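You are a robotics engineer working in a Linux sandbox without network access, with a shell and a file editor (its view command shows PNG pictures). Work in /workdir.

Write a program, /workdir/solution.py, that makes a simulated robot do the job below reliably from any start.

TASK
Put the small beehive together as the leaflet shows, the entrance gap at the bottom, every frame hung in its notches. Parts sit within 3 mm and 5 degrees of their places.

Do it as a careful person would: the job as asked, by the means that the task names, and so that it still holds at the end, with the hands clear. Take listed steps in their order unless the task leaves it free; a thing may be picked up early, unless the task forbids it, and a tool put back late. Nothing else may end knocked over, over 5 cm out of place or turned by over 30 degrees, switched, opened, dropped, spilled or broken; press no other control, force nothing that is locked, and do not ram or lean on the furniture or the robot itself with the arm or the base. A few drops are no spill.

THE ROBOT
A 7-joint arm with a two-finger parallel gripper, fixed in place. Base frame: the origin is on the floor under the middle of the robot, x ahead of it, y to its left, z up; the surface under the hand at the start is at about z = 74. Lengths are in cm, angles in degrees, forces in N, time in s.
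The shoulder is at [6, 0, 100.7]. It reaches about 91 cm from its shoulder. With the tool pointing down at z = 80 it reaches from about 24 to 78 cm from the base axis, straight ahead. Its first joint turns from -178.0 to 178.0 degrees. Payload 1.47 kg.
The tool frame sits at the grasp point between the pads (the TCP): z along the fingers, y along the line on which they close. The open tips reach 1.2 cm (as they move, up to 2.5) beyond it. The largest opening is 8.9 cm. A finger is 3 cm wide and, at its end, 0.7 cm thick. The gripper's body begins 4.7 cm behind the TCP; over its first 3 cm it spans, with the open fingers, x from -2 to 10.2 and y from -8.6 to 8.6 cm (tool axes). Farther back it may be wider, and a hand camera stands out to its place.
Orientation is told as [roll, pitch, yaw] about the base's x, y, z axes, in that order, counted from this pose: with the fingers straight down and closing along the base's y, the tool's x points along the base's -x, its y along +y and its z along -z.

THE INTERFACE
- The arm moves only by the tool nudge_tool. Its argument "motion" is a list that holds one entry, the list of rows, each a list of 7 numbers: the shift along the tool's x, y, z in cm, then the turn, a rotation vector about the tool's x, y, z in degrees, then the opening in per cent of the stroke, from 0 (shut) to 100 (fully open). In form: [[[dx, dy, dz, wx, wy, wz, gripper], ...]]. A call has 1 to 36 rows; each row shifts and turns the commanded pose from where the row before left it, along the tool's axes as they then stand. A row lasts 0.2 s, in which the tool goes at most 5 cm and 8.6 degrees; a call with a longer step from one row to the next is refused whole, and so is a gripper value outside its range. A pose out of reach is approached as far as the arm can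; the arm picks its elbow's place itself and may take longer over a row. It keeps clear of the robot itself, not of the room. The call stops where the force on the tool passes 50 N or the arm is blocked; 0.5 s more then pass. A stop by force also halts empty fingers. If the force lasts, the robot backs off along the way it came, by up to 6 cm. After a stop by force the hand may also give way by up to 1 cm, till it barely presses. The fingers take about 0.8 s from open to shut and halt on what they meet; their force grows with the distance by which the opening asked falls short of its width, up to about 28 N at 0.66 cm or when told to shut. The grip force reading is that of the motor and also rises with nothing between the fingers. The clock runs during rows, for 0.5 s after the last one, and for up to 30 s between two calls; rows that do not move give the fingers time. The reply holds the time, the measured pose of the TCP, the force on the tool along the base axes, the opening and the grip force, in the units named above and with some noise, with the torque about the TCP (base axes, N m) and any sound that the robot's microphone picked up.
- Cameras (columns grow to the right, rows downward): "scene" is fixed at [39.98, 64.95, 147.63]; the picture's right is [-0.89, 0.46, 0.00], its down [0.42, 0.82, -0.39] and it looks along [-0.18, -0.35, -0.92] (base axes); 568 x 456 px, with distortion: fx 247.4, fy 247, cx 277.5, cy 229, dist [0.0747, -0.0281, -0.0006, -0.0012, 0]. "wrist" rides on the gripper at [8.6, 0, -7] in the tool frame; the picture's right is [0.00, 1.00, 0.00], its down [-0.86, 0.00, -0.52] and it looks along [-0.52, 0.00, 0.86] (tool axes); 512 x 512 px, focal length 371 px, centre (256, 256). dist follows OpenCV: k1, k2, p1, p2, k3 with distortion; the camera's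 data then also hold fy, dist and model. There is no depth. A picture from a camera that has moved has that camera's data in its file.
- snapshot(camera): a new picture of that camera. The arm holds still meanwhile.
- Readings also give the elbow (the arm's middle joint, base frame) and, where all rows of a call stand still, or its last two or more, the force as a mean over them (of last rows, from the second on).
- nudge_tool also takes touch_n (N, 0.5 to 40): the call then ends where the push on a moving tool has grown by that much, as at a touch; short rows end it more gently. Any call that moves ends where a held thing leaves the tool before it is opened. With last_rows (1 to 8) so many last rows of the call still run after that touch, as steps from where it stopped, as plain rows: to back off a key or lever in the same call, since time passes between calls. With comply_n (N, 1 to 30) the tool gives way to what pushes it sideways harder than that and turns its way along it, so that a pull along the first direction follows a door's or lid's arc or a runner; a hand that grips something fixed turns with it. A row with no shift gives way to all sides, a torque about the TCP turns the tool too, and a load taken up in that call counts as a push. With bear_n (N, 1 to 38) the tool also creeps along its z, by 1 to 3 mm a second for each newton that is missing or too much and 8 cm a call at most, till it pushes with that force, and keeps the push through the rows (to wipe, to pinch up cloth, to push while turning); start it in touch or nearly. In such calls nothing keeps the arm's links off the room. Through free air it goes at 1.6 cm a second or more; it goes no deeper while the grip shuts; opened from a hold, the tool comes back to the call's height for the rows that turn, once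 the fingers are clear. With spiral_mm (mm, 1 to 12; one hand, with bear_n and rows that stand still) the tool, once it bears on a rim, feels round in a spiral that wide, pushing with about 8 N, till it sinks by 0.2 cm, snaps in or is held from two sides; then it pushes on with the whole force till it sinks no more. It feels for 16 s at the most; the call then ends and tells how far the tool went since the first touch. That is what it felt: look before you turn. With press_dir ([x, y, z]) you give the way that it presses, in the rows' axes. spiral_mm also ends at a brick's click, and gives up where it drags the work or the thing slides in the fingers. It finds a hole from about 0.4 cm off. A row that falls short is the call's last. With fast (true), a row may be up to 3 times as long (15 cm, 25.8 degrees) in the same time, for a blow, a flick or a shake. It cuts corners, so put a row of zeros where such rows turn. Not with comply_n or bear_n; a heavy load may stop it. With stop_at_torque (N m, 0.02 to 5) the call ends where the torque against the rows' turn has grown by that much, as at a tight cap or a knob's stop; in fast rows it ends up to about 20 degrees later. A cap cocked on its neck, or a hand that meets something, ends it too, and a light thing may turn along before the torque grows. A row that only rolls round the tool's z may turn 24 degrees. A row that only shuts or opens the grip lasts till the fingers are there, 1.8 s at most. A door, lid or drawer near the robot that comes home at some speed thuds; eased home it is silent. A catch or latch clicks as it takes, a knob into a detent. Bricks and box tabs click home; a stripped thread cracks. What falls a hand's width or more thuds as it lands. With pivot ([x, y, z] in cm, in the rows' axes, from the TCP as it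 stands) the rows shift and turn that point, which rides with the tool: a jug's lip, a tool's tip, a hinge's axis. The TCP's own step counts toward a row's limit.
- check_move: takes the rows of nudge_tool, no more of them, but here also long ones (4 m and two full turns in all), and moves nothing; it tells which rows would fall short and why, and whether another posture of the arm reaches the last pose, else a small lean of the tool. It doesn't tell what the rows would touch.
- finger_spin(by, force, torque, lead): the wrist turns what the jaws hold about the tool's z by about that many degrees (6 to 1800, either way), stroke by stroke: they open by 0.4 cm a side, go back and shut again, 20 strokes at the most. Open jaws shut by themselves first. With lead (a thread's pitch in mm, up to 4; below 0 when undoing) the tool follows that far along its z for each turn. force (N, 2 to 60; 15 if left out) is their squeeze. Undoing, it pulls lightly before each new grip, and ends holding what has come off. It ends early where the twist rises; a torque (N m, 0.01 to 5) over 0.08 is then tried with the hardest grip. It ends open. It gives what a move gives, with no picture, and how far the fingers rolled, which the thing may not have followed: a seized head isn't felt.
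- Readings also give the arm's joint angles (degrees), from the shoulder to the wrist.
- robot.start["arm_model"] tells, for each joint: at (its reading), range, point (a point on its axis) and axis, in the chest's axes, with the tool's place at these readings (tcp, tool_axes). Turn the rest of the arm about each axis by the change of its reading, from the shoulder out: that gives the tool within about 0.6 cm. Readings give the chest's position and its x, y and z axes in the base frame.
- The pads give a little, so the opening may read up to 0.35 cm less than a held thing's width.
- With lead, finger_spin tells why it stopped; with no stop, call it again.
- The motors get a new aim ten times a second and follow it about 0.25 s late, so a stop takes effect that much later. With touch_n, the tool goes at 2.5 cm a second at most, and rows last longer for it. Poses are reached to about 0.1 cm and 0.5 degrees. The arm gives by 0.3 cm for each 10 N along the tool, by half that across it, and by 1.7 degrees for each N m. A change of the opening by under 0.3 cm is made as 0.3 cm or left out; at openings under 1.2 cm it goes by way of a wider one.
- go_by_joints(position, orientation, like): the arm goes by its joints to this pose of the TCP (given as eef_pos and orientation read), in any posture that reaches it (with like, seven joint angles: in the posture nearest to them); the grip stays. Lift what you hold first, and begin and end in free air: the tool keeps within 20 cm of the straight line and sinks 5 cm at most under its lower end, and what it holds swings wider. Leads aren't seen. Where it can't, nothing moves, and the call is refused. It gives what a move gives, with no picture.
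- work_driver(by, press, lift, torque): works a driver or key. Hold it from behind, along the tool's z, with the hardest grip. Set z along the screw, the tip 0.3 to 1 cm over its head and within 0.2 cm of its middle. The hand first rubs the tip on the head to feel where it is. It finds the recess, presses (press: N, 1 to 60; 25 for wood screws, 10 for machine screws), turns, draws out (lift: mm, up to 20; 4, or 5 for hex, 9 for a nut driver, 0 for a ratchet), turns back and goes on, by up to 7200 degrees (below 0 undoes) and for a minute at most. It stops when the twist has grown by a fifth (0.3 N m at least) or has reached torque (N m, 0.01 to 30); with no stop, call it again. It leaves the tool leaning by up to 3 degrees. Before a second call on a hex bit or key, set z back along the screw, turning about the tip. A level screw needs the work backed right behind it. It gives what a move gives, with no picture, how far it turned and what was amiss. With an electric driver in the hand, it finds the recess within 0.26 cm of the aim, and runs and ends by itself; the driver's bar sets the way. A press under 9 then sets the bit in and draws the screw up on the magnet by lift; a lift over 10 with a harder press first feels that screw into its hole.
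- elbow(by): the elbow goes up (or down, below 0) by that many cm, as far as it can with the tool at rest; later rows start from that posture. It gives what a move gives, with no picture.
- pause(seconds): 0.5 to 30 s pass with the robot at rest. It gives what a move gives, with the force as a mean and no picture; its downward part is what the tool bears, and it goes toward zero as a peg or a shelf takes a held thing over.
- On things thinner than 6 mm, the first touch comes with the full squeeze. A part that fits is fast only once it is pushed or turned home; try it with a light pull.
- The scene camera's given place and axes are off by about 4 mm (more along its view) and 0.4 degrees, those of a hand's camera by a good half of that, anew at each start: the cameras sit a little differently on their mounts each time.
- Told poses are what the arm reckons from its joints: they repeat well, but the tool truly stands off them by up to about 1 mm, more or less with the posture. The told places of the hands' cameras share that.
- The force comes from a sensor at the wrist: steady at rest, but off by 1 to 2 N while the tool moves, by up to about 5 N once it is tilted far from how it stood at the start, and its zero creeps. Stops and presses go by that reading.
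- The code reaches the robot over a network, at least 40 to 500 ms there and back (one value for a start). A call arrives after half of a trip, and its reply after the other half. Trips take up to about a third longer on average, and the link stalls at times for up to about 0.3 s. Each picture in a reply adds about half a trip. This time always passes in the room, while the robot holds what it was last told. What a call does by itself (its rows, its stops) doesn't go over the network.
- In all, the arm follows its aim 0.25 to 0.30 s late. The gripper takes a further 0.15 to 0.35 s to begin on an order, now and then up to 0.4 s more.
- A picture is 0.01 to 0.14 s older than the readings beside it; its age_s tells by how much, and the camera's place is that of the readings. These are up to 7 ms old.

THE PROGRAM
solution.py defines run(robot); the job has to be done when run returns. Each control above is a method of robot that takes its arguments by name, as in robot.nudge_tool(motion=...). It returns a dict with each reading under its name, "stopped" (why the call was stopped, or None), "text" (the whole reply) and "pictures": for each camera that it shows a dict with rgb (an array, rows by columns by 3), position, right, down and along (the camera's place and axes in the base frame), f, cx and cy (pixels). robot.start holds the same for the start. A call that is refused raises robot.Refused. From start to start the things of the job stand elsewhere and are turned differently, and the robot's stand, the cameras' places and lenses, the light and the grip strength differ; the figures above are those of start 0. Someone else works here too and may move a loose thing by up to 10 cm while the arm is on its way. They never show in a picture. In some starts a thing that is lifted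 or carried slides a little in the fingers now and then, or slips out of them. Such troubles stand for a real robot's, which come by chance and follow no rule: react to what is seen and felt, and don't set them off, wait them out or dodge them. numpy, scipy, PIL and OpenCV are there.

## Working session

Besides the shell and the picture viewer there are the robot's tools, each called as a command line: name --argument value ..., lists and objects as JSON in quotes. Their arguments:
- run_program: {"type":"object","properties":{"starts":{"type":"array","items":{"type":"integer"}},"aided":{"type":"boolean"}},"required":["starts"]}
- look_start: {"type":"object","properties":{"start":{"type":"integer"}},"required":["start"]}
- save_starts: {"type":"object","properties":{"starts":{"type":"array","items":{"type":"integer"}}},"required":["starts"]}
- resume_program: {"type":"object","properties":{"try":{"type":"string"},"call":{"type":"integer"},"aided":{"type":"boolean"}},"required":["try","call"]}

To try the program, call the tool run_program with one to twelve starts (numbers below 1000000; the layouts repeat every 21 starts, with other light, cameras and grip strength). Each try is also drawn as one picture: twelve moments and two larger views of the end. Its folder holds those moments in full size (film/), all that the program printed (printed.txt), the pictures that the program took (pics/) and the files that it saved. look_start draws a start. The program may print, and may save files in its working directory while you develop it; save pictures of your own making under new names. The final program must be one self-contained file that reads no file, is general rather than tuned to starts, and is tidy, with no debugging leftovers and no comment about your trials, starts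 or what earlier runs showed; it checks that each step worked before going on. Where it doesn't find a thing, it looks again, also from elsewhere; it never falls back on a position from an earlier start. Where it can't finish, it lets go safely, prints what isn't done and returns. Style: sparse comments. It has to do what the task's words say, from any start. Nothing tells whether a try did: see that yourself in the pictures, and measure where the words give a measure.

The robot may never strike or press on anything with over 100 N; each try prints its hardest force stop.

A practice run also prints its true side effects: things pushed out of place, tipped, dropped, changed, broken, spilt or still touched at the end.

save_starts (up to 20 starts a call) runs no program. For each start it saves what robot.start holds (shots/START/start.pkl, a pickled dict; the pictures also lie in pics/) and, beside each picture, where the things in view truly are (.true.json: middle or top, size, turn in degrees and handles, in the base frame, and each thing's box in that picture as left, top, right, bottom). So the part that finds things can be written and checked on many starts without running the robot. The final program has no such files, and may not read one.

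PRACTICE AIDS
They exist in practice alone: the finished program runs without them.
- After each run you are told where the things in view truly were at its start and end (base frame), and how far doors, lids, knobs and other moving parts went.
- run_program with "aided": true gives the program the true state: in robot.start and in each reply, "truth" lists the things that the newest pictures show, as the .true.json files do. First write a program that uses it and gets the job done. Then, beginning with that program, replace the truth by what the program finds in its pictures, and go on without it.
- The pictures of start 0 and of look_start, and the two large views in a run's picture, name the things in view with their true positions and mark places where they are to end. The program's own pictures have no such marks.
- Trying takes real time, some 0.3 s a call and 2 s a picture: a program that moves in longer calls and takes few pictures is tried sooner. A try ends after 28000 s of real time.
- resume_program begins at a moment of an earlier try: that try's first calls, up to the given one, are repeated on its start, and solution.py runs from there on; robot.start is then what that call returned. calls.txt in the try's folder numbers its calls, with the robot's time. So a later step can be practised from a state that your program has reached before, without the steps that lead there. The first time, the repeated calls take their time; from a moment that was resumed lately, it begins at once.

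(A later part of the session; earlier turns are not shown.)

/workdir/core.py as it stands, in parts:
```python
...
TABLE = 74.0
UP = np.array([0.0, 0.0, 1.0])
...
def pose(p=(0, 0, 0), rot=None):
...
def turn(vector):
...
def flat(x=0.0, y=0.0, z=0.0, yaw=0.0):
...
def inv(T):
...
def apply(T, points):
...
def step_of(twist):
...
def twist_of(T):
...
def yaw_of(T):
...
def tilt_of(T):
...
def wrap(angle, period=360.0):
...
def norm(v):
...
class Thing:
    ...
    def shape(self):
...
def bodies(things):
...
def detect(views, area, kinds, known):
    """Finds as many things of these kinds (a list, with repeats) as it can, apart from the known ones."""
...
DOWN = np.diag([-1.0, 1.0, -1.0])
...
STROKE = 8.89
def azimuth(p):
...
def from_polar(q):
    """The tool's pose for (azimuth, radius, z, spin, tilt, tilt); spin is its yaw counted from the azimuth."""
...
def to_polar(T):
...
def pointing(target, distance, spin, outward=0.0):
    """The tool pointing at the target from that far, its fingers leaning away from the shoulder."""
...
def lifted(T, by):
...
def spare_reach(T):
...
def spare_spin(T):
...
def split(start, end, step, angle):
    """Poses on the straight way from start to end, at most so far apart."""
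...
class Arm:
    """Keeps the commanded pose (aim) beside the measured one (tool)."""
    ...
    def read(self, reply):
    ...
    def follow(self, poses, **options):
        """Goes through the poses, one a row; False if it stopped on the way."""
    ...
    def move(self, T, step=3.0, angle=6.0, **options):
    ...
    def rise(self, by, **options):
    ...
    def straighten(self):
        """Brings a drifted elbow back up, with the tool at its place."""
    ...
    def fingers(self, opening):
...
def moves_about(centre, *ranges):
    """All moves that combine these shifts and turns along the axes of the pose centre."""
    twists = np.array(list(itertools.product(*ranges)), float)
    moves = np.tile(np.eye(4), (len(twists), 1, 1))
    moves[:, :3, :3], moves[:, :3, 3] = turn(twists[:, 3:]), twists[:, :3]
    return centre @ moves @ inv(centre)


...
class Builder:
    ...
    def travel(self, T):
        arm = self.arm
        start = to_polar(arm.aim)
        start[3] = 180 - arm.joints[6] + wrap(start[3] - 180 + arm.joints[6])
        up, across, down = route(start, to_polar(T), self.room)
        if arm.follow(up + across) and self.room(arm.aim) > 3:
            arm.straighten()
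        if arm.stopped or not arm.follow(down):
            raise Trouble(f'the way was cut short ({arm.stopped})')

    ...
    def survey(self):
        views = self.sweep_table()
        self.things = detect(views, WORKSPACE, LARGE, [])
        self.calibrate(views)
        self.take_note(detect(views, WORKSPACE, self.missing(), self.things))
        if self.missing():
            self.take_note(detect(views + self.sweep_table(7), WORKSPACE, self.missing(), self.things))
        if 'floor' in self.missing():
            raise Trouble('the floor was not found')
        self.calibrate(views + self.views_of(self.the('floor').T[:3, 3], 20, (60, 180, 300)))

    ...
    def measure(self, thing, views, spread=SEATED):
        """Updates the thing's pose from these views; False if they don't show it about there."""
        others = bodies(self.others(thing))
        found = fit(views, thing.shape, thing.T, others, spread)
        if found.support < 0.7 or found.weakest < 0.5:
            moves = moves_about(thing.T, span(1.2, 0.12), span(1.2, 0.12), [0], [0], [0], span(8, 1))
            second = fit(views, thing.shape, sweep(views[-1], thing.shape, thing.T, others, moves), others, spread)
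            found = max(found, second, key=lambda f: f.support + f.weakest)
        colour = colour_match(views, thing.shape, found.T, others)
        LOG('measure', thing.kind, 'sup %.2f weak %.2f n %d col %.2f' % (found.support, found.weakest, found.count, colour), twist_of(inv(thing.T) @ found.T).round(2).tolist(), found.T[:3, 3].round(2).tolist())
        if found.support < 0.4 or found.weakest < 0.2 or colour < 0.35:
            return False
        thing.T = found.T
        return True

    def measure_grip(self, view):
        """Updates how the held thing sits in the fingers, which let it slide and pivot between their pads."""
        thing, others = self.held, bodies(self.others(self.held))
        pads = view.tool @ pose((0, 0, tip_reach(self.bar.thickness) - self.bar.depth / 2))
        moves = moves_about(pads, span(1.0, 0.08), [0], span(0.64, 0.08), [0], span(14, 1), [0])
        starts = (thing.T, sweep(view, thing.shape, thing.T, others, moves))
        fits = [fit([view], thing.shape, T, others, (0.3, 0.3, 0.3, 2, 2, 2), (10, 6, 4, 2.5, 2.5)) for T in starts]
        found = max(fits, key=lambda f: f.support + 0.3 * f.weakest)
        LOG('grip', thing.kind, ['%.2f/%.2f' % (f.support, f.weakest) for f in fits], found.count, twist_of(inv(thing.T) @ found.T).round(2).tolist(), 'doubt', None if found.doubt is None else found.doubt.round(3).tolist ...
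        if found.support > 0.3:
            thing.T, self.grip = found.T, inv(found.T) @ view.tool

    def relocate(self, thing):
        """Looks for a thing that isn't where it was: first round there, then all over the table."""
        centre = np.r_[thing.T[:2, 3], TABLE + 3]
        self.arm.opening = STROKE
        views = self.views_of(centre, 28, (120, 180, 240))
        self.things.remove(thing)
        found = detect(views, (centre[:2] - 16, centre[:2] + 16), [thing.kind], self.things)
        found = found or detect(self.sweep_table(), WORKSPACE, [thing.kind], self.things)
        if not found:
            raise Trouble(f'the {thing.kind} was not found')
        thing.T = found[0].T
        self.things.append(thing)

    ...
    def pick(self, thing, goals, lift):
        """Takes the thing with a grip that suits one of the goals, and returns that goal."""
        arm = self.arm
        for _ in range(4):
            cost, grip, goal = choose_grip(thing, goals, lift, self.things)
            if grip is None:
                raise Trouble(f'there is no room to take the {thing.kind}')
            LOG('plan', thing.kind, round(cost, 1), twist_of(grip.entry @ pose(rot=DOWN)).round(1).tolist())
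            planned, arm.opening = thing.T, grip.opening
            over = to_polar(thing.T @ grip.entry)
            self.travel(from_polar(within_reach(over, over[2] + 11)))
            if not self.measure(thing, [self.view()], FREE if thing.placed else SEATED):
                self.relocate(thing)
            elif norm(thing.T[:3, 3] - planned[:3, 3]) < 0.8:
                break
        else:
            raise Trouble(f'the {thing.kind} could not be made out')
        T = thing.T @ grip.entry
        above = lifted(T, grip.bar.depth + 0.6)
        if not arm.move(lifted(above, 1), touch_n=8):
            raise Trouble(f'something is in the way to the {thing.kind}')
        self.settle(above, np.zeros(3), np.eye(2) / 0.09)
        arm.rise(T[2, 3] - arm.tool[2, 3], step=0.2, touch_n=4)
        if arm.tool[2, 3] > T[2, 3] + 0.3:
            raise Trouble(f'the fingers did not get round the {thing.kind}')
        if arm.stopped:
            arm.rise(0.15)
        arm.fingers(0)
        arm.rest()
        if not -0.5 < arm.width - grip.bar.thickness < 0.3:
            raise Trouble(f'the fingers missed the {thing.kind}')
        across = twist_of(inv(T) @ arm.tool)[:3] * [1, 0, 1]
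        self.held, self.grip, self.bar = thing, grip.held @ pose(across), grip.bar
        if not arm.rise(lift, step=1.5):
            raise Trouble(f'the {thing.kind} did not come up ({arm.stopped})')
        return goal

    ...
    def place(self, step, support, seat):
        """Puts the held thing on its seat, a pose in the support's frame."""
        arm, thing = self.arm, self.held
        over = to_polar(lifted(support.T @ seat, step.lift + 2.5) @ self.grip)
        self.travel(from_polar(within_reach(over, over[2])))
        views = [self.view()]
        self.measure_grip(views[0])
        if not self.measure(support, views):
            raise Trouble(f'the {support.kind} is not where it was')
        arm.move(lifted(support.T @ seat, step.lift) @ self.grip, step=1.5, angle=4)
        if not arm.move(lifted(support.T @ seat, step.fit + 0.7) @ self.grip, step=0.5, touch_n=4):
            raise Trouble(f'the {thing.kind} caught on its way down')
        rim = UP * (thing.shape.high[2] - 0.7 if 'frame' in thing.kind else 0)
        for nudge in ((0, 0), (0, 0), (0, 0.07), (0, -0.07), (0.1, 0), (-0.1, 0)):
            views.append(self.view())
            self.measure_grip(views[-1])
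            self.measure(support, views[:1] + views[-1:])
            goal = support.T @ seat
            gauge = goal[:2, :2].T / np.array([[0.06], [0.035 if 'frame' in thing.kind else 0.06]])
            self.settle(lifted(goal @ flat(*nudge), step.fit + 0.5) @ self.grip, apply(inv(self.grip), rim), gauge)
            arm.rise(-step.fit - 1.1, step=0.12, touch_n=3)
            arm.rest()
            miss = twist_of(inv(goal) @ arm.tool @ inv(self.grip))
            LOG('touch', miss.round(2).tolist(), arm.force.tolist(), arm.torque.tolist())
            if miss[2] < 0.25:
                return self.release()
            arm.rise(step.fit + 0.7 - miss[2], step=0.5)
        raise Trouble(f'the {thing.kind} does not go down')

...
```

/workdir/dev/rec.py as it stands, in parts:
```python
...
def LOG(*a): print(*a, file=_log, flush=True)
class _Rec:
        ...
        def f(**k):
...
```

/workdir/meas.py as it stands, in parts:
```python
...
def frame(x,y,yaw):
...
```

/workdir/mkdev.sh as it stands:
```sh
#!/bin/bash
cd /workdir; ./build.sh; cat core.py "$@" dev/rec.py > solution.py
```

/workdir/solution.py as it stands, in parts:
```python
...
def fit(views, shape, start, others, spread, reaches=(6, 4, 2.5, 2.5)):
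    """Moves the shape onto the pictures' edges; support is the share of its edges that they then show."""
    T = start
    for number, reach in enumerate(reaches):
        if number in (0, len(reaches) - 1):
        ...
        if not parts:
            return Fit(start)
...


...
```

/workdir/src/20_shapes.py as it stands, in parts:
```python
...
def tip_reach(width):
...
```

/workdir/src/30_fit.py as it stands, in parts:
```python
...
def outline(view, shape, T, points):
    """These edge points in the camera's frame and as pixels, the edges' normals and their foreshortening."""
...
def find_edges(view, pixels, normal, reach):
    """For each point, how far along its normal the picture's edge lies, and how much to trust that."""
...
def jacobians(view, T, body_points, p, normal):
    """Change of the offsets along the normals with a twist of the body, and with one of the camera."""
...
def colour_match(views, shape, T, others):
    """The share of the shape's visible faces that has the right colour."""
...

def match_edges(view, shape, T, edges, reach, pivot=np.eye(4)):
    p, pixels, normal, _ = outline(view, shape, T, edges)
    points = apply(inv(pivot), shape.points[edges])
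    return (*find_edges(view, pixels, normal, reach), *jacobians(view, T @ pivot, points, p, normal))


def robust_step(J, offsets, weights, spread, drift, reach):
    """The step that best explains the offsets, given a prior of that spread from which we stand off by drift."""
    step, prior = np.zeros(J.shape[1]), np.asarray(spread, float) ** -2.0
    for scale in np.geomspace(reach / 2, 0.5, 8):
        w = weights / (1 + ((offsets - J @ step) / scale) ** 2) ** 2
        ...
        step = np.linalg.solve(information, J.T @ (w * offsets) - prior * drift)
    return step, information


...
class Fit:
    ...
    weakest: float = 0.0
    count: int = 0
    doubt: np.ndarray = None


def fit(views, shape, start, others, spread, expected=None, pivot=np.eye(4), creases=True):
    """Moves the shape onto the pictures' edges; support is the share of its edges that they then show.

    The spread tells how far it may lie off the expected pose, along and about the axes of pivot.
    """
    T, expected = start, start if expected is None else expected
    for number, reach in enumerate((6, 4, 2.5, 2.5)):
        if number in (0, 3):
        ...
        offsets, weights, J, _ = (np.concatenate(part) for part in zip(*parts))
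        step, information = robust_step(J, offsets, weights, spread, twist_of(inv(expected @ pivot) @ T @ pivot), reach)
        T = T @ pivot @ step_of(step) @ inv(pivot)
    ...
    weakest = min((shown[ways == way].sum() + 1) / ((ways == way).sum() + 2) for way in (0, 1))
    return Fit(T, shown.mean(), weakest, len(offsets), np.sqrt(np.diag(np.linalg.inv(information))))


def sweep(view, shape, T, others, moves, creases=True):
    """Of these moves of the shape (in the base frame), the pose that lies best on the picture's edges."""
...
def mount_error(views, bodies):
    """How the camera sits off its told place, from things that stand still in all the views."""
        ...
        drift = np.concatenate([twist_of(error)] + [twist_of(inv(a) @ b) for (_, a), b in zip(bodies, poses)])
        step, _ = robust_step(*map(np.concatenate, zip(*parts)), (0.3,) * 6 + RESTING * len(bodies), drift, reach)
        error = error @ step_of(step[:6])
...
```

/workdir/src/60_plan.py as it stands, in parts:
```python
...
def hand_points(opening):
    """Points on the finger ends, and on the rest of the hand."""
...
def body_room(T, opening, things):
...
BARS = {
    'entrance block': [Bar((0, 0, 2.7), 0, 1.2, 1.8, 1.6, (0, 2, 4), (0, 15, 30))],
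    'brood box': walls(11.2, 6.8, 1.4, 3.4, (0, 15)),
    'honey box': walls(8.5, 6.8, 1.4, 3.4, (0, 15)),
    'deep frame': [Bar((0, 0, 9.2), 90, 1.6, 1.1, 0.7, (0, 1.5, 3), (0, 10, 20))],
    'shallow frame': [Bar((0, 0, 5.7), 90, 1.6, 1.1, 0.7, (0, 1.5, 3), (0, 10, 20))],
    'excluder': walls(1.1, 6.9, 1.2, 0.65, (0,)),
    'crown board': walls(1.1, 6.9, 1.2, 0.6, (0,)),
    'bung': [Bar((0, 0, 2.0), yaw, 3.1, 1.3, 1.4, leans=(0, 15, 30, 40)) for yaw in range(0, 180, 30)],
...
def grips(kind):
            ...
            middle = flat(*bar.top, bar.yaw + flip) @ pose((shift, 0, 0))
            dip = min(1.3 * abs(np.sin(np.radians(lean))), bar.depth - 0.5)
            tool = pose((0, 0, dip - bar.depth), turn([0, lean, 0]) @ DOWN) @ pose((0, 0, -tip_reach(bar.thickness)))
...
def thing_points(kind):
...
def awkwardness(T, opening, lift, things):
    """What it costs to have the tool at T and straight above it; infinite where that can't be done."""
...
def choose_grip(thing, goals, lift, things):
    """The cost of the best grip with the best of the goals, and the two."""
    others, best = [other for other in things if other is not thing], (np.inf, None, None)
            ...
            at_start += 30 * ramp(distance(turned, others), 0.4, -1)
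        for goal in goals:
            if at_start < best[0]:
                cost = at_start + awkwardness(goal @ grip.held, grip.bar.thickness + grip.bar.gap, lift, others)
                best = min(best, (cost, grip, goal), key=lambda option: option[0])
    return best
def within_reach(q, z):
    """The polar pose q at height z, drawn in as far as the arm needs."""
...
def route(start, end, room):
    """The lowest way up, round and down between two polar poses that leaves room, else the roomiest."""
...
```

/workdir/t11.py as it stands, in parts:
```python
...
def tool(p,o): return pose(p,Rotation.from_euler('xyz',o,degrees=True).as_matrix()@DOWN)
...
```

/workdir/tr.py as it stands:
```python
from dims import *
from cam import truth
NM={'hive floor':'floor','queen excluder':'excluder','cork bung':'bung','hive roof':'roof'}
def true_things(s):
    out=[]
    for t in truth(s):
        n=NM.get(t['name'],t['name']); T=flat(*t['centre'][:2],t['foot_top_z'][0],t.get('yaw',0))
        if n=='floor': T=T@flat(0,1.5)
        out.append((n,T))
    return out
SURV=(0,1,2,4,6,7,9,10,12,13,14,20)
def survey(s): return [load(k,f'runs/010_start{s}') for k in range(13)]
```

View /workdir/v/a.png

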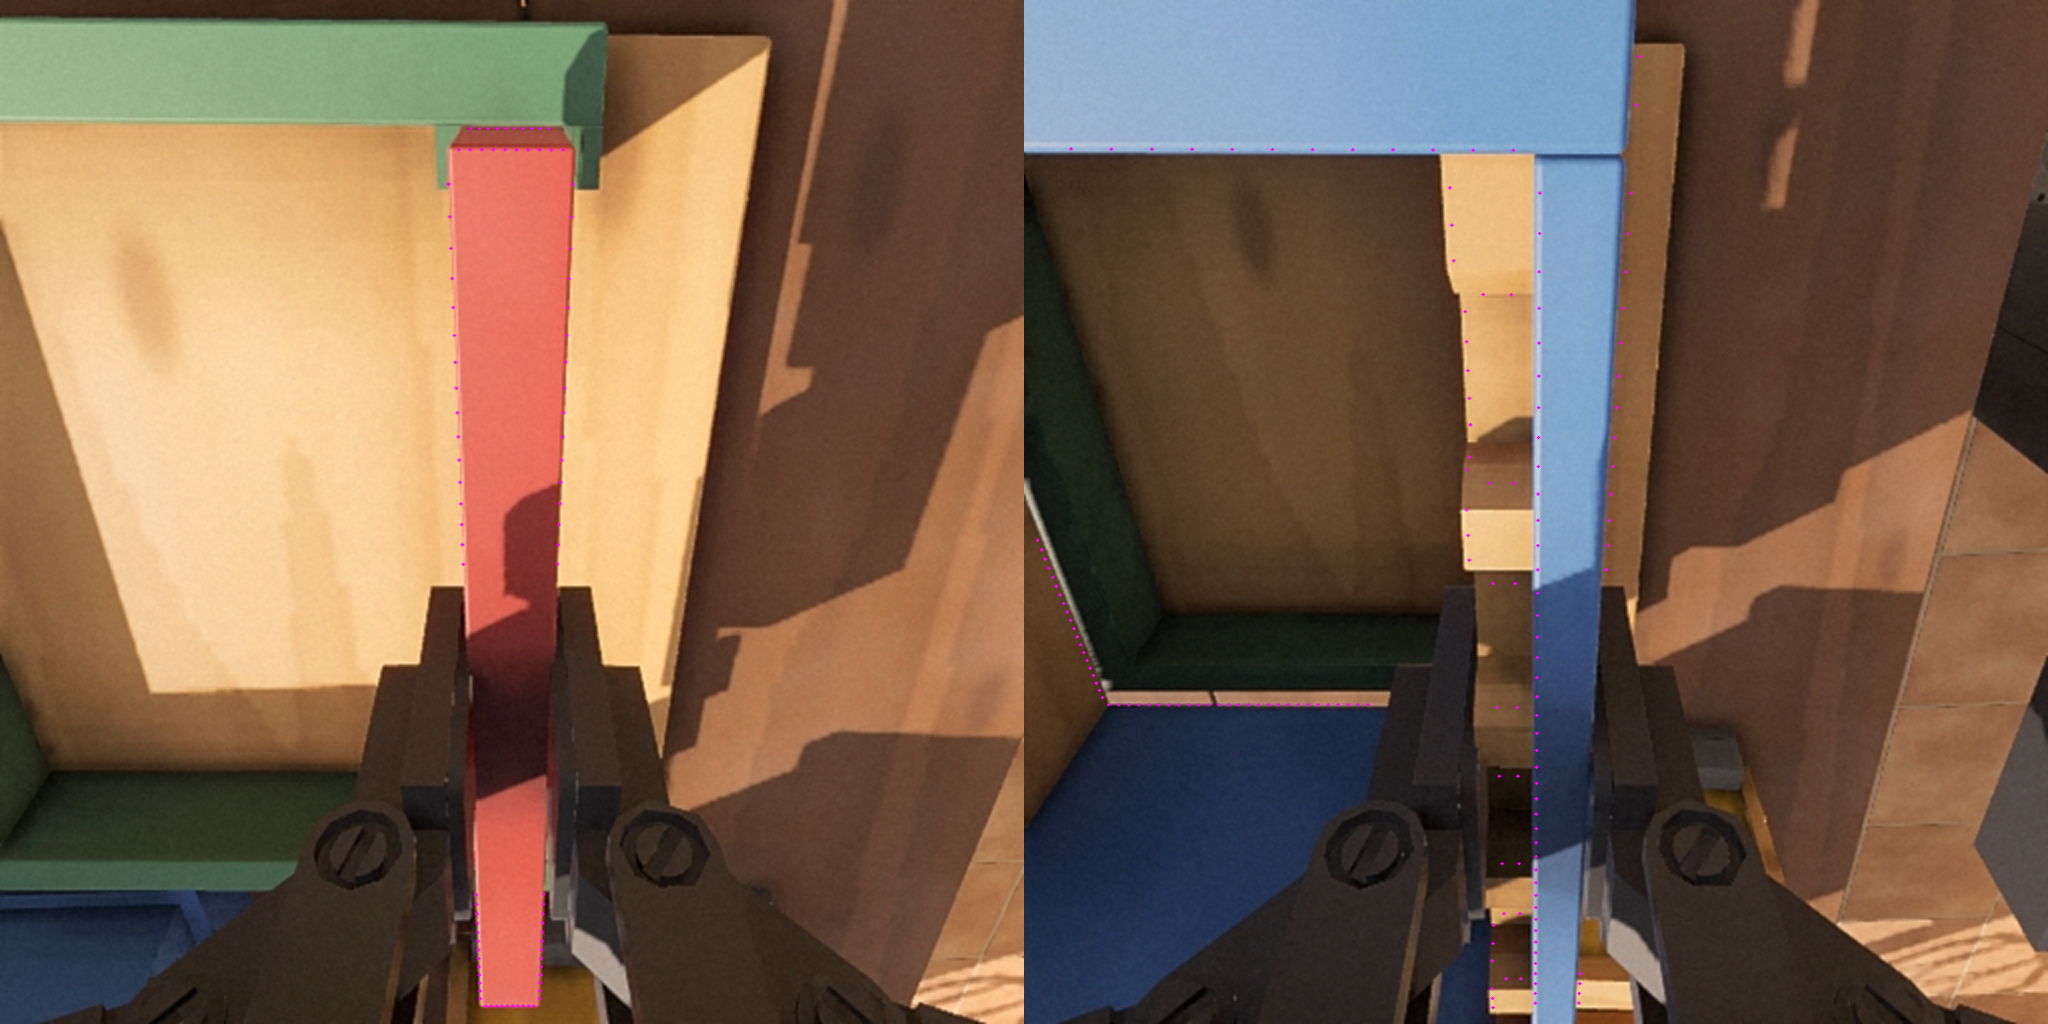

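```bash
cd /workdir; python - <<'E'
p='src/30_fit.py'; s=open(p).read()
a=s.index('def match_edges('); b=s.index('def robust_step')
s=s[:a]+'''def match_edges(view, shape, T, edges, reach, pivot=np.eye(4)):
    """Offsets, weights and Jacobians of these edge points; from near by, a pixel counts for less."""
    p, pixels, normal, _ = outline(view, shape, T, edges)
    offsets, weights = find_edges(view, pixels, normal, reach)
    of_body, of_camera = jacobians(view, T @ pivot, apply(inv(pivot), shape.points[edges]), p, normal)
    scale = 1 / np.hypot(1, 13 / p[:, 2:])
    return offsets * scale[:, 0], weights, of_body * scale, of_camera * scale


'''+s[b:]
open(p,'w').write(s)
p='src/60_plan.py'; s=open(p).read()
s=s.replace("90, 1.6, 1.1, 0.7, (0, 1.5, 3), (0, 10, 20))","90, 1.6, 0.65, 0.7, (0, 1.5, 3), (0, 10, 20))")
s=s.replace("dip = min(1.3 * abs(np.sin(np.radians(lean))), bar.depth - 0.5)","dip = min(1.3 * abs(np.sin(np.radians(lean))), max(bar.depth - 0.5, 0.4))")
s=s.replace("""                cost = at_start + awkwardness(goal @ grip.held, grip.bar.thickness + grip.bar.gap, lift, others)
""","""                parting = lifted(goal @ grip.held, 0.25)
                cost = at_start + awkwardness(parting, grip.bar.thickness + grip.bar.gap, lift, others)
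""")
open(p,'w').write(s)
E
cat > src/70_job.py <<'E'
# ---------------------------------------------------------------- the job

@dataclass
class Step:
    """A part, the parts it is lined up with, its place in the hive, how far it sinks into its fit and in all."""
    kind: str
    supports: tuple
    seat: tuple
    fit: float
    lift: float


SLOTS = (-6, -3, 0, 3, 6)
STEPS = [
    Step('entrance block', ('floor',), (0, -6.38, 1.2), 2.8, 4.0),
    Step('brood box', ('floor',), (0, 0, 2.8), 1.2, 4.0),
    *(Step('deep frame', ('brood box',), (x, 0, 4.6), 0.9, 10.5) for x in SLOTS),
    Step('excluder', ('brood box',), (0, 0, 14.0), 0.0, 3.0),
    Step('honey box', ('excluder', 'brood box'), (0, 0, 13.1), 2.0, 4.0),
    *(Step('shallow frame', ('honey box',), (x, 0, 15.7), 0.9, 7.0) for x in SLOTS),
    Step('crown board', ('honey box',), (0, 0, 21.6), 0.0, 3.0),
    Step('bung', ('crown board',), (0, 0, 21.6), 0.4, 3.0),
    Step('roof', ('crown board', 'honey box'), (0, 0, 20.7), 2.0, 4.5),
]
LARGE = ['leaflet', 'floor', 'brood box', 'honey box', 'roof', 'crown board', 'excluder']
SMALL = [step.kind for step in STEPS if step.kind not in LARGE]
WORKSPACE = ((-5, -80), (100, 85))
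FREE = (1, 1, 0.3, 2, 2, 5)
SEATED = (1, 1, 0.05, 0.1, 0.1, 5)
AS_GRIPPED = (0.04, 0.02, 0.02, 0.5, 0.08, 0.1)
SLID = (0.5, 0.03, 0.3, 1.0, 3.0, 0.2)
NUDGES = ((0, 0), (0, 0), (0, 0.15), (0, -0.15), (0.15, 0), (-0.15, 0))


class Trouble(Exception):
    pass


def moves_about(centre, *ranges):
    """All moves that combine these shifts and turns along the axes of the pose centre."""
    twists = np.array(list(itertools.product(*ranges)), float)
    moves = np.tile(np.eye(4), (len(twists), 1, 1))
    moves[:, :3, :3], moves[:, :3, 3] = turn(twists[:, 3:]), twists[:, :3]
    return centre @ moves @ inv(centre)


def span(most, step):
    return np.arange(-round(most / step), round(most / step) + 1) * step


def turns_of(kind):
    return range(0, 360, 30) if kind == 'bung' else (0, 180)


def levelled(T, z):
    return flat(*T[:2, 3], z, yaw_of(T))


class Builder:
    def __init__(self, robot):
        self.arm, self.things = Arm(robot), []
        self.held, self.grip, self.bar = None, None, None

    def others(self, *things):
        return [other for other in self.things if other not in things]

    def the(self, kind):
        return next(thing for thing in self.things if thing.kind == kind)

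    def goal(self, step, yaw=0):
        poses, heading = [self.the(kind).T for kind in step.supports], yaw_of(self.the('floor').T)
        heading += np.mean([wrap(yaw_of(T) - heading, 180) for T in poses])
        return flat(*np.mean(poses, 0)[:2, 3], TABLE, heading) @ flat(*step.seat, yaw)

    # moving

    def room(self, T):
        others, opening = self.others(self.held), round(max(self.arm.width, self.arm.opening), 1)
        points = hand_points(opening)[0][::3]
        if self.held:
            points = np.vstack([points, apply(inv(self.grip), thing_points(self.held.kind))])
        return min(body_room(T, opening, others), distance(apply(T, points), others))

    def travel(self, T):
        arm = self.arm
        start = to_polar(arm.aim)
        start[3] = 180 - arm.joints[6] + wrap(start[3] - 180 + arm.joints[6])
        up, across, down = route(start, to_polar(T), self.room)
        if arm.follow(up + across) and self.room(arm.aim) > 3:
            arm.straighten()
        if arm.stopped or not arm.follow(down):
            raise Trouble(f'the way was cut short ({arm.stopped})')

    def hover(self, T, height):
        self.travel(from_polar(within_reach(to_polar(T), T[2, 3] + height)))

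    # looking

    def view(self):
        view = self.arm.view()
        if self.held:
            self.expect_hold()
            self.measure_grip(view)
        return view

    def views_of(self, point, distance, spins):
        views = []
        for spin in spins:
            poses = (pointing(point, distance + more, spin, lean) for more in (0, 5, 10) for lean in (0, 15, 30, 45))
            T = next((T for T in poses if spare_reach(T) > 0.5 and spare_spin(T) > 0 and self.room(T) > 3), None)
            if T is not None:
                self.travel(T)
                views.append(self.view())
        return views

    def sweep_table(self, shift=0):
        arm, views = self.arm, []
        arm.opening = STROKE
        arm.move(from_polar(within_reach(to_polar(arm.aim), max(arm.aim[2, 3], 114))))
        angles = np.arange(-66, 103, 14) + shift
        for number, angle in enumerate(angles if azimuth(arm.aim[:3, 3]) < 18 else angles[::-1]):
            distance, lean = ((61, 40), (48, 30))[(number + bool(shift)) % 2]
            self.travel(from_polar([angle, distance, 120, 180, 0, lean]))
            views.append(self.view())
        return views

    def survey(self):
        views = self.sweep_table()
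        self.things = detect(views, WORKSPACE, LARGE, [])
        self.calibrate(views)
        self.take_note(detect(views, WORKSPACE, self.missing(), self.things))
        if self.missing():
            self.take_note(detect(views + self.sweep_table(7), WORKSPACE, self.missing(), self.things))
        if 'floor' in self.missing():
            raise Trouble('the floor was not found')
        self.the('floor').placed = True
        self.calibrate(views + self.views_of(self.the('floor').T[:3, 3], 20, (60, 180, 300)))

    def missing(self):
        kinds = LARGE + SMALL
        for thing in self.others():
            if thing.kind in kinds:
                kinds.remove(thing.kind)
        return kinds

    def take_note(self, things):
        self.things += things
        for thing in things:
            if 'frame' in thing.kind and thing.T[2, 3] > TABLE + 0.3:
                self.things.append(Thing('rack', flat(*thing.T[:2, 3], TABLE, yaw_of(thing.T))))

    def calibrate(self, views):
        parts = [thing for thing in self.things if thing.kind not in ('leaflet', 'rack')]
        error, poses = mount_error(views, bodies(parts))
        self.arm.mount = self.arm.mount @ error
        for thing, T in zip(parts, poses):
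            thing.T = T
        LOG('mount', twist_of(self.arm.mount).round(3).tolist())

    def measure(self, thing, views, spread=SEATED):
        """Updates the thing's pose from these views; False if they don't show it about there."""
        others = bodies(self.others(thing))
        found = fit(views, thing.shape, thing.T, others, spread)
        if found.support < 0.7 or found.weakest < 0.5:
            moves = moves_about(thing.T, span(1.2, 0.12), span(1.2, 0.12), [0], [0], [0], span(8, 1))
            second = fit(views, thing.shape, sweep(views[-1], thing.shape, thing.T, others, moves), others, spread)
            found = second if second.merit > found.merit + 0.1 else found
        colour = colour_match(views, thing.shape, found.T, others)
        LOG('measure', thing.kind, 'sup %.2f weak %.2f n %d col %.2f' % (found.support, found.weakest, found.count, colour), twist_of(inv(thing.T) @ found.T).round(2).tolist(), found.T[:3, 3].round(2).tolist())
        if found.support < 0.4 or found.weakest < 0.2 or found.support + colour < 0.85:
            return False
        thing.T = found.T
        return True

    def measure_hive(self, step, views):
        """Updates the pose of the step's first support, and of all that is joined to it."""
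        support = self.the(step.supports[0])
        before = support.T
        seen = self.measure(support, views)
        shift = levelled(support.T, before[2, 3]) @ inv(before)
        support.T = before
        for thing in self.things:
            if thing.placed:
                thing.T = shift @ thing.T
        return seen

    def measure_grip(self, view):
        """Updates how the held thing sits in the fingers, which let it slide and pivot between their pads."""
        thing, others = self.held, bodies(self.others(self.held))
        T, pads = view.tool @ inv(self.grip), pose((0, 0, tip_reach(self.bar.thickness) - self.bar.depth / 2))
        found = fit([view], thing.shape, T, others, AS_GRIPPED, self.grip @ pads, False)
        moves = moves_about(view.tool @ pads, span(1.2, 0.08), [0], span(0.64, 0.08), [0], span(14, 1), [0])
        starts = (T, sweep(view, thing.shape, T, others, moves, False))
        slid = max((fit([view], thing.shape, start, others, SLID, self.grip @ pads, False) for start in starts),
                   key=lambda option: option.merit)
        LOG('grip', thing.kind, found.count, *['%.2f/%.2f %s' % (f.support, f.weakest, twist_of(inv(T @ self.grip @ pads) @ f.T @ self.grip @ pads).round(2).tolist()) for f in (found, slid)], 'SLID' if slid.merit > found.merit + 0.25 else '')
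        found = slid if slid.merit > found.merit + 0.25 else found
        thing.T = found.T if found.support > 0.3 else T
        self.grip = inv(thing.T) @ view.tool

    def relocate(self, thing):
        """Looks for a thing that isn't where it was: first round there, then all over the table."""
        centre = np.r_[thing.T[:2, 3], TABLE + 3]
        self.arm.opening = STROKE
        views = self.views_of(centre, 28, (120, 180, 240))
        others = self.others(thing)
        found = detect(views, (centre[:2] - 16, centre[:2] + 16), [thing.kind], others)
        found = found or detect(self.sweep_table(), WORKSPACE, [thing.kind], others)
        if not found:
            raise Trouble(f'the {thing.kind} was not found')
        thing.T = found[0].T

    # handling

    def expect_hold(self):
        if self.arm.width < self.bar.thickness - 0.5:
            raise Trouble(f'the {self.held.kind} slipped out')

    def settle(self, T, point):
        """Steers the measured tool onto T, going by this point of the tool's frame."""
        arm, tried = self.arm, []
        arm.follow(split(arm.aim, T, 2, 4) + [T])
        for number in range(4):
            twist = twist_of(inv(arm.tool) @ T)[3:]
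            miss = apply(T, point) - apply(arm.tool, point)
            tried.append((max(norm(miss[:2]) / 0.075, norm(twist) / 0.5), number, arm.aim))
            if tried[-1][0] < 1 or number == 3:
                break
            spun = pose(point) @ pose(rot=turn(twist * (np.abs(twist) > 0.28) * 0.7)) @ pose(-point)
            arm.follow([pose(0.6 * miss) @ arm.aim @ spun] * 2)
        if min(tried)[0] < tried[-1][0] - 0.2:
            arm.follow([min(tried)[2]] * 2)
        LOG('settle', [float(round(t[0], 1)) for t in tried], (apply(T, point) - apply(arm.tool, point)).round(2).tolist(), twist_of(inv(arm.tool) @ T)[3:].round(1).tolist())

    def pick(self, thing, goals, lift):
        """Takes the thing with a grip that suits one of the goals (a dict), and returns that goal's key."""
        arm = self.arm
        for _ in range(4):
            cost, grip, choice = choose_grip(thing, goals, lift, self.things)
            if grip is None:
                raise Trouble(f'there is no room to take the {thing.kind}')
            LOG('plan', thing.kind, round(cost, 1), twist_of(grip.entry @ pose(rot=DOWN)).round(1).tolist())
            planned, arm.opening = thing.T, grip.opening
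            self.hover(thing.T @ grip.entry, 11)
            if not self.measure(thing, [self.view()], FREE if tilt_of(thing.T) > 0.7 else SEATED):
                self.relocate(thing)
            elif norm(thing.T[:3, 3] - planned[:3, 3]) < 0.8:
                break
        else:
            raise Trouble(f'the {thing.kind} could not be made out')
        T = thing.T @ grip.entry
        above = lifted(T, grip.bar.depth + 0.6)
        if not arm.move(lifted(above, 1), touch_n=8):
            raise Trouble(f'something is in the way to the {thing.kind}')
        self.settle(above, np.zeros(3))
        arm.rise(T[2, 3] - arm.tool[2, 3], step=0.2, touch_n=4)
        if arm.tool[2, 3] > T[2, 3] + 0.25:
            raise Trouble(f'the fingers did not get round the {thing.kind}')
        if arm.stopped:
            arm.rise(0.1)
        arm.fingers(0)
        if not -0.5 < arm.width - grip.bar.thickness < 0.3:
            raise Trouble(f'the fingers missed the {thing.kind}')
        self.held, self.bar = thing, grip.bar
        self.grip = grip.held @ step_of(twist_of(inv(T) @ arm.tool) * [1, 0, 1, 0, 1, 0])
        if not arm.rise(lift, step=1.0):
            raise Trouble(f'the {thing.kind} did not come up ({arm.stopped})')
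        return choice

    def release(self):
        arm = self.arm
        self.held.T, self.held = arm.tool @ inv(self.grip), None
        arm.fingers(self.bar.thickness + self.bar.gap)
        arm.rise(self.bar.depth + 0.6, step=0.6)

    def place(self, step, yaw):
        arm, thing = self.arm, self.held
        self.hover(self.goal(step, yaw) @ self.grip, step.lift + 2.5)
        views = [self.view()]
        if not self.measure_hive(step, views):
            raise Trouble(f'the {step.supports[0]} is not where it was')
        arm.move(lifted(self.goal(step, yaw), step.lift) @ self.grip, step=1.5, angle=4)
        if not arm.move(lifted(self.goal(step, yaw), step.fit + 0.7) @ self.grip, step=0.5, touch_n=5):
            raise Trouble(f'the {thing.kind} caught on its way down')
        mating = UP * (thing.shape.high[2] - 0.7 if 'frame' in thing.kind else 0)
        for nudge in NUDGES:
            views.append(self.view())
            self.measure_hive(step, views[-1:] if len(views) > 2 else views)
            goal = self.goal(step, yaw)
            self.settle(lifted(goal @ flat(*nudge), step.fit + 0.5) @ self.grip, apply(inv(self.grip), mating))
            arm.rise(-step.fit - 1.4, step=0.12, touch_n=9)
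            self.expect_hold()
            miss = twist_of(inv(goal) @ arm.tool @ inv(self.grip))
            LOG('touch', miss.round(2).tolist(), arm.force.tolist(), arm.torque.tolist())
            if miss[2] < 0.35:
                return self.release()
            arm.rise(step.fit + 0.7 - miss[2], step=0.4)
        raise Trouble(f'the {thing.kind} does not go down')

    def check(self, step, thing, yaw):
        self.arm.move(from_polar(within_reach(to_polar(self.arm.aim), self.arm.aim[2, 3] + 9)))
        views = [self.view()]
        self.measure_hive(step, views)
        thing.T = self.goal(step, yaw)
        seen = self.measure(thing, views, FREE)
        miss = twist_of(inv(self.goal(step, yaw)) @ thing.T)
        good = seen and norm(miss[:3]) < 0.25 and norm(miss[3:5]) < 2 and (abs(miss[5]) < 1.5 or thing.kind == 'bung')
        LOG('check', thing.kind, miss.round(2).tolist(), 'ok' if good else 'BAD')
        thing.T, thing.placed = levelled(thing.T, TABLE + step.seat[2]), True

    def do(self, step):
        thing = next(thing for thing in self.things if thing.kind == step.kind and not thing.placed)
        yaw = self.pick(thing, {yaw: self.goal(step, yaw) for yaw in turns_of(step.kind)}, step.lift)
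        self.place(step, yaw)
        self.check(step, thing, yaw)


E
python - <<'E'
p='/workdir/src/60_plan.py'; s=open(p).read()
s=s.replace('''"""The cost of the best grip with the best of the goals, and the two."""''','''"""The cost of the best grip with the best of the goals (a dict), that grip and that goal's key."""''')
s=s.replace("for goal in goals:","for key, goal in goals.items():").replace("(cost, grip, goal), key","(cost, grip, key), key")
open(p,'w').write(s)
p='/workdir/src/30_fit.py'; s=open(p).read()
s=s.replace('''    count: int = 0
    doubt: np.ndarray = None
''','''    count: int = 0

    @property
    def merit(self):
        return self.support + self.weakest
''')
s=s.replace("def fit(views, shape, start, others, spread, expected=None, pivot=np.eye(4), creases=True):","def fit(views, shape, start, others, spread, pivot=np.eye(4), creases=True):")
s=s.replace("how far it may lie off the expected pose","how far it may lie off the start")
s=s.replace("    T, expected = start, start if expected is None else expected\n","    T = start\n")
s=s.replace("step, information = robust_step(J, offsets, weights, spread, twist_of(inv(expected @ pivot) @ T @ pivot), reach)","step = robust_step(J, offsets, weights, spread, twist_of(inv(start @ pivot) @ T @ pivot), reach)")
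s=s.replace(", len(offsets), np.sqrt(np.diag(np.linalg.inv(information))))",", len(offsets))")
s=s.replace("    return step, information","    return step").replace("step, _ = robust_step","step = robust_step")
open(p,'w').write(s)
E
cat > dev/a.py <<'E'
def run(robot):
    b=Builder(robot); b.survey()
    for st in STEPS:
        LOG('=====',st.kind,st.seat); b.do(st)
E
./mkdev.sh dev/a.py; cat t6.py t9.py | head -70
```

```text
from tr import *
import time,glob
BIG=['leaflet','floor','brood box','honey box','roof','crown board','excluder']; SMALL=['entrance block','bung']+['deep frame','shallow frame']*5
for run in sys.argv[1:]:
    s=int(run.split('start')[1]); V=[load(k,run) for k in range(13)]; Tg=true_things(s); area=((-5,-75),(100,85))
    M=[]; core.LOG=lambda *a: M.append(a[2])
    t=time.time(); th=detect(V,area,BIG,[]); n1=len(th); m1=min(M); M.clear()
    e=mount_error(V,bodies([x for x in th if x.kind!='leaflet'])); t1=time.time()
    th+=detect(V,area,SMALL+[k for k in BIG if k not in [x.kind for x in th]],th); t2=time.time()
    S=[];D=[]
    for x in th:
        f=fit(V,x.shape,x.T,bodies([y for y in th if y is not x]),RESTING); x.T=f.T; S.append((round(f.support,2),x.kind))
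        d=[norm(f.T[:3,3]-U[:3,3]) for n,U in Tg if n==x.kind]
        if d: D.append(min(d))
    L=[x for x in th if x.kind=='leaflet'][0]
    print(s,n1,len(th),'%.0f %.0fs'%(t1-t,t2-t1),twist_of(e).round(2),'merit',m1,min(M),'sup min %.2f %s'%min(S),'err max %.2f'%max(D),'leaflet z %.2f tilt %.1f'%(L.T[2,3],tilt_of(L.T)),flush=True)
    pickle.dump([(x.kind,x.T) for x in th],open(f'lay/{s%21}.pkl','wb'))
from tr import *
import time
SL=(-6,-3,0,3,6)
ST=[('entrance block',(0,-6.38,1.2),5),('brood box',(0,0,2.8),4)]+[('deep frame',(x,0,4.57),10.5) for x in SL]+[('excluder',(0,0,14),3),('honey box',(0,0,13.1),4)]+[('shallow frame',(x,0,15.67),7) for x in SL]+[('crown board',(0,0,21.6),3),('bung',(0,0,21.6),3),('roof',(0,0,20.7),4)]
for s in range(21):
    th=[Thing(k,T) for k,T in pickle.load(open(f'lay/{s}.pkl','rb'))]
    th+=[Thing('rack',flat(*t.T[:2,3],74,yaw_of(t.T))) for t in th if 'frame' in t.kind and t.T[2,3]>74.3]
    H=[t for t in th if t.kind=='floor'][0].T; out=[]; t0=time.time()
    for kind,off,lift in ST:
        G=H@pose(off); goals=[G@flat(yaw=a) for a in (range(0,360,30) if kind=='bung' else (0,180))]
        t=[t for t in th if t.kind==kind and not t.placed][0]
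        c,r,_=choose_grip(t,goals,lift,th)
        out.append('%.0f'%c if r else '%s!r%.0f'%(kind[:4],radius(t.T[:3,3])))
        t.T=G; t.placed=True
    print(s,'r%.0f'%radius(H[:3,3]),'%.0fs'%(time.time()-t0),' '.join(out))
```

```bash
cd /workdir; sed -i 's/goals=\[G@flat(yaw=a) for a in (range(0,360,30) if kind==.bung. else (0,180))\]/goals={a:G@flat(yaw=a) for a in turns_of(kind)}/' t9.py; python t9.py; (python t6.py runs/010_* runs/011_* > t6.out 2>&1 &)
```

```text
0 r58 1s 1 1 3 1 1 0 1 1 2 6 1 1 0 1 1 2 10
1 r61 1s 1 1 2 1 1 1 1 1 1 2 1 1 1 1 1 2 7
2 r49 1s 2 0 2 2 2 1 1 0 0 2 2 1 2 2 0 0 5
3 r44 1s 1 1 2 1 0 1 1 1 1 2 1 0 1 1 1 0 6
4 r58 1s 1 1 2 1 0 0 1 1 1 2 1 1 2 1 1 2 11
5 r55 1s 1 1 2 1 1 1 1 1 1 2 1 1 1 1 1 0 9
6 r55 1s 1 1 2 1 1 0 1 1 1 1 1 1 0 7 1 2 12
7 r56 1s 1 1 2 1 1 0 1 1 1 2 1 1 1 3 1 bung!r68 14
8 r55 1s 1 0 2 1 1 1 1 1 1 2 2 2 1 1 0 0 7
9 r53 1s 1 1 2 1 0 1 1 0 1 2 1 1 1 shal!r53 1 0 8
10 r44 1s 3 1 2 1 8 1 1 0 0 2 1 2 2 2 0 0 10
11 r48 1s 1 1 2 0 1 1 1 1 1 2 1 1 1 1 1 0 13
12 r56 1s 1 3 2 1 1 1 1 1 1 2 1 1 1 1 1 0 5
13 r56 1s 1 1 2 1 1 0 1 1 1 2 5 1 7 1 1 0 11
14 r39 1s 6 1 2 1 0 1 1 1 1 2 6 3 1 1 1 0 6
15 r42 1s 4 0 2 1 1 1 1 1 0 2 2 1 6 14 0 0 4
16 r52 1s 3 1 3 3 1 3 3 0 0 2 2 2 2 2 0 0 9
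17 r59 0s 1 1 2 1 1 0 1 1 2 3 1 1 1 1 1 4 8
18 r60 1s 4 1 2 1 1 1 1 1 1 2 1 1 1 1 1 0 13
19 r54 1s 1 1 2 1 1 1 1 1 1 2 5 1 1 1 1 0 8
20 r58 1s 0 1 2 1 1 1 1 1 1 2 1 2 1 1 5 0 12
```

run_program --starts '[3]'

```text
start 3: the program ran to its end; ended at 481 s after 269 calls; force stops 0; side effects: hive grid is still touched; picture: runs/015_start3/film.png
truly, at the start (base frame, cm): hive floor middle [46.5, -11.7, 76.0], turned -93.0 degrees; entrance block middle [32.3, -16.3, 75.4], turned -103.0 degrees; brood box middle [59.5, 9.5, 79.6], turned -90.0 degrees; deep frame middle [40.3, 18.8, 79.2], turned -96.0 degrees; deep frame middle [39.9, 15.4, 79.2], turned -96.0 degrees; deep frame middle [39.5, 12.1, 79.2], turned -96.0 degrees; deep frame middle [39.2, 8.7, 79.2], turned -96.0 degrees; deep frame middle [38.8, 5.3, 79.2], turned -96.0 degrees; queen excluder middle [42.4, 34.7, 74.5], turned 61.0 degrees; honey box middle [58.4, -35.9, 78.2], turned -89.0 degrees; shallow frame middle [41.7, -31.0, 77.4], turned -109.0 degrees; shallow frame middle [40.6, -34.2, 77.4], turned -109.0 degrees; shallow frame middle [39.4, -37.5, 77.4], turned -109.0 degrees; shallow frame middle [38.3, -40.7, 77.4], turned -109.0 degrees; shallow frame middle [37.2, -43.9, 77.4], turned -109.0 degrees; crown board middle [39.6, -61.4, 74.5], turned -87.0 degrees
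truly, at the end (base frame, cm): hive floor middle [46.6, -11.7, 76.0], turned -93.0 degrees; entrance block middle [41.7, -11.5, 76.5], turned -93.0 degrees; brood box middle [48.1, -11.8, 82.4], turned 87.0 degrees; deep frame middle [48.0, -14.8, 83.2], turned -93.0 degrees; deep frame middle [48.5, -5.8, 83.2], turned -93.0 degrees; deep frame middle [48.3, -8.8, 83.2], turned -93.0 degrees; deep frame middle [48.2, -11.8, 83.2], turned -93.0 degrees; deep frame middle [47.8, -17.8, 83.2], turned -93.0 degrees; queen excluder middle [48.3, -11.8, 94.1], turned -93.0 degrees; honey box middle [58.4, -35.9, 78.2], turned -89.0 degrees; shallow frame middle [41.7, -31.0, 77.4], turned -109.0 degrees; shallow frame middle [40.6, -34.2, 77.4], turned -109.0 degrees; shallow frame middle [39.4, -37.5, 77.4], turned -109.0 degrees; shallow frame middle [38.3, -40.7, 77.4], turned -109.0 degrees; shallow frame middle [37.2, -43.9, 77.4], turned -109.0 degrees; crown board middle [39.6, -61.4, 74.5], turned -87.0 degrees
Traceback (most recent call last):
  File "solution.py", line 1188, in run
    try: _run(_Rec(robot))
         ~~~~^^^^^^^^^^^^^
  File "solution.py", line 1163, in run
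    LOG('=====',st.kind,st.seat); b.do(st)
                                  ~~~~^^^^
  File "solution.py", line 1156, in do
    self.place(step, yaw)
    ~~~~~~~~~~^^^^^^^^^^^
  File "solution.py", line 1123, in place
    raise Trouble(f'the {step.supports[0]} is not where it was')
<run_path>.Trouble: the brood box is not where it was
```

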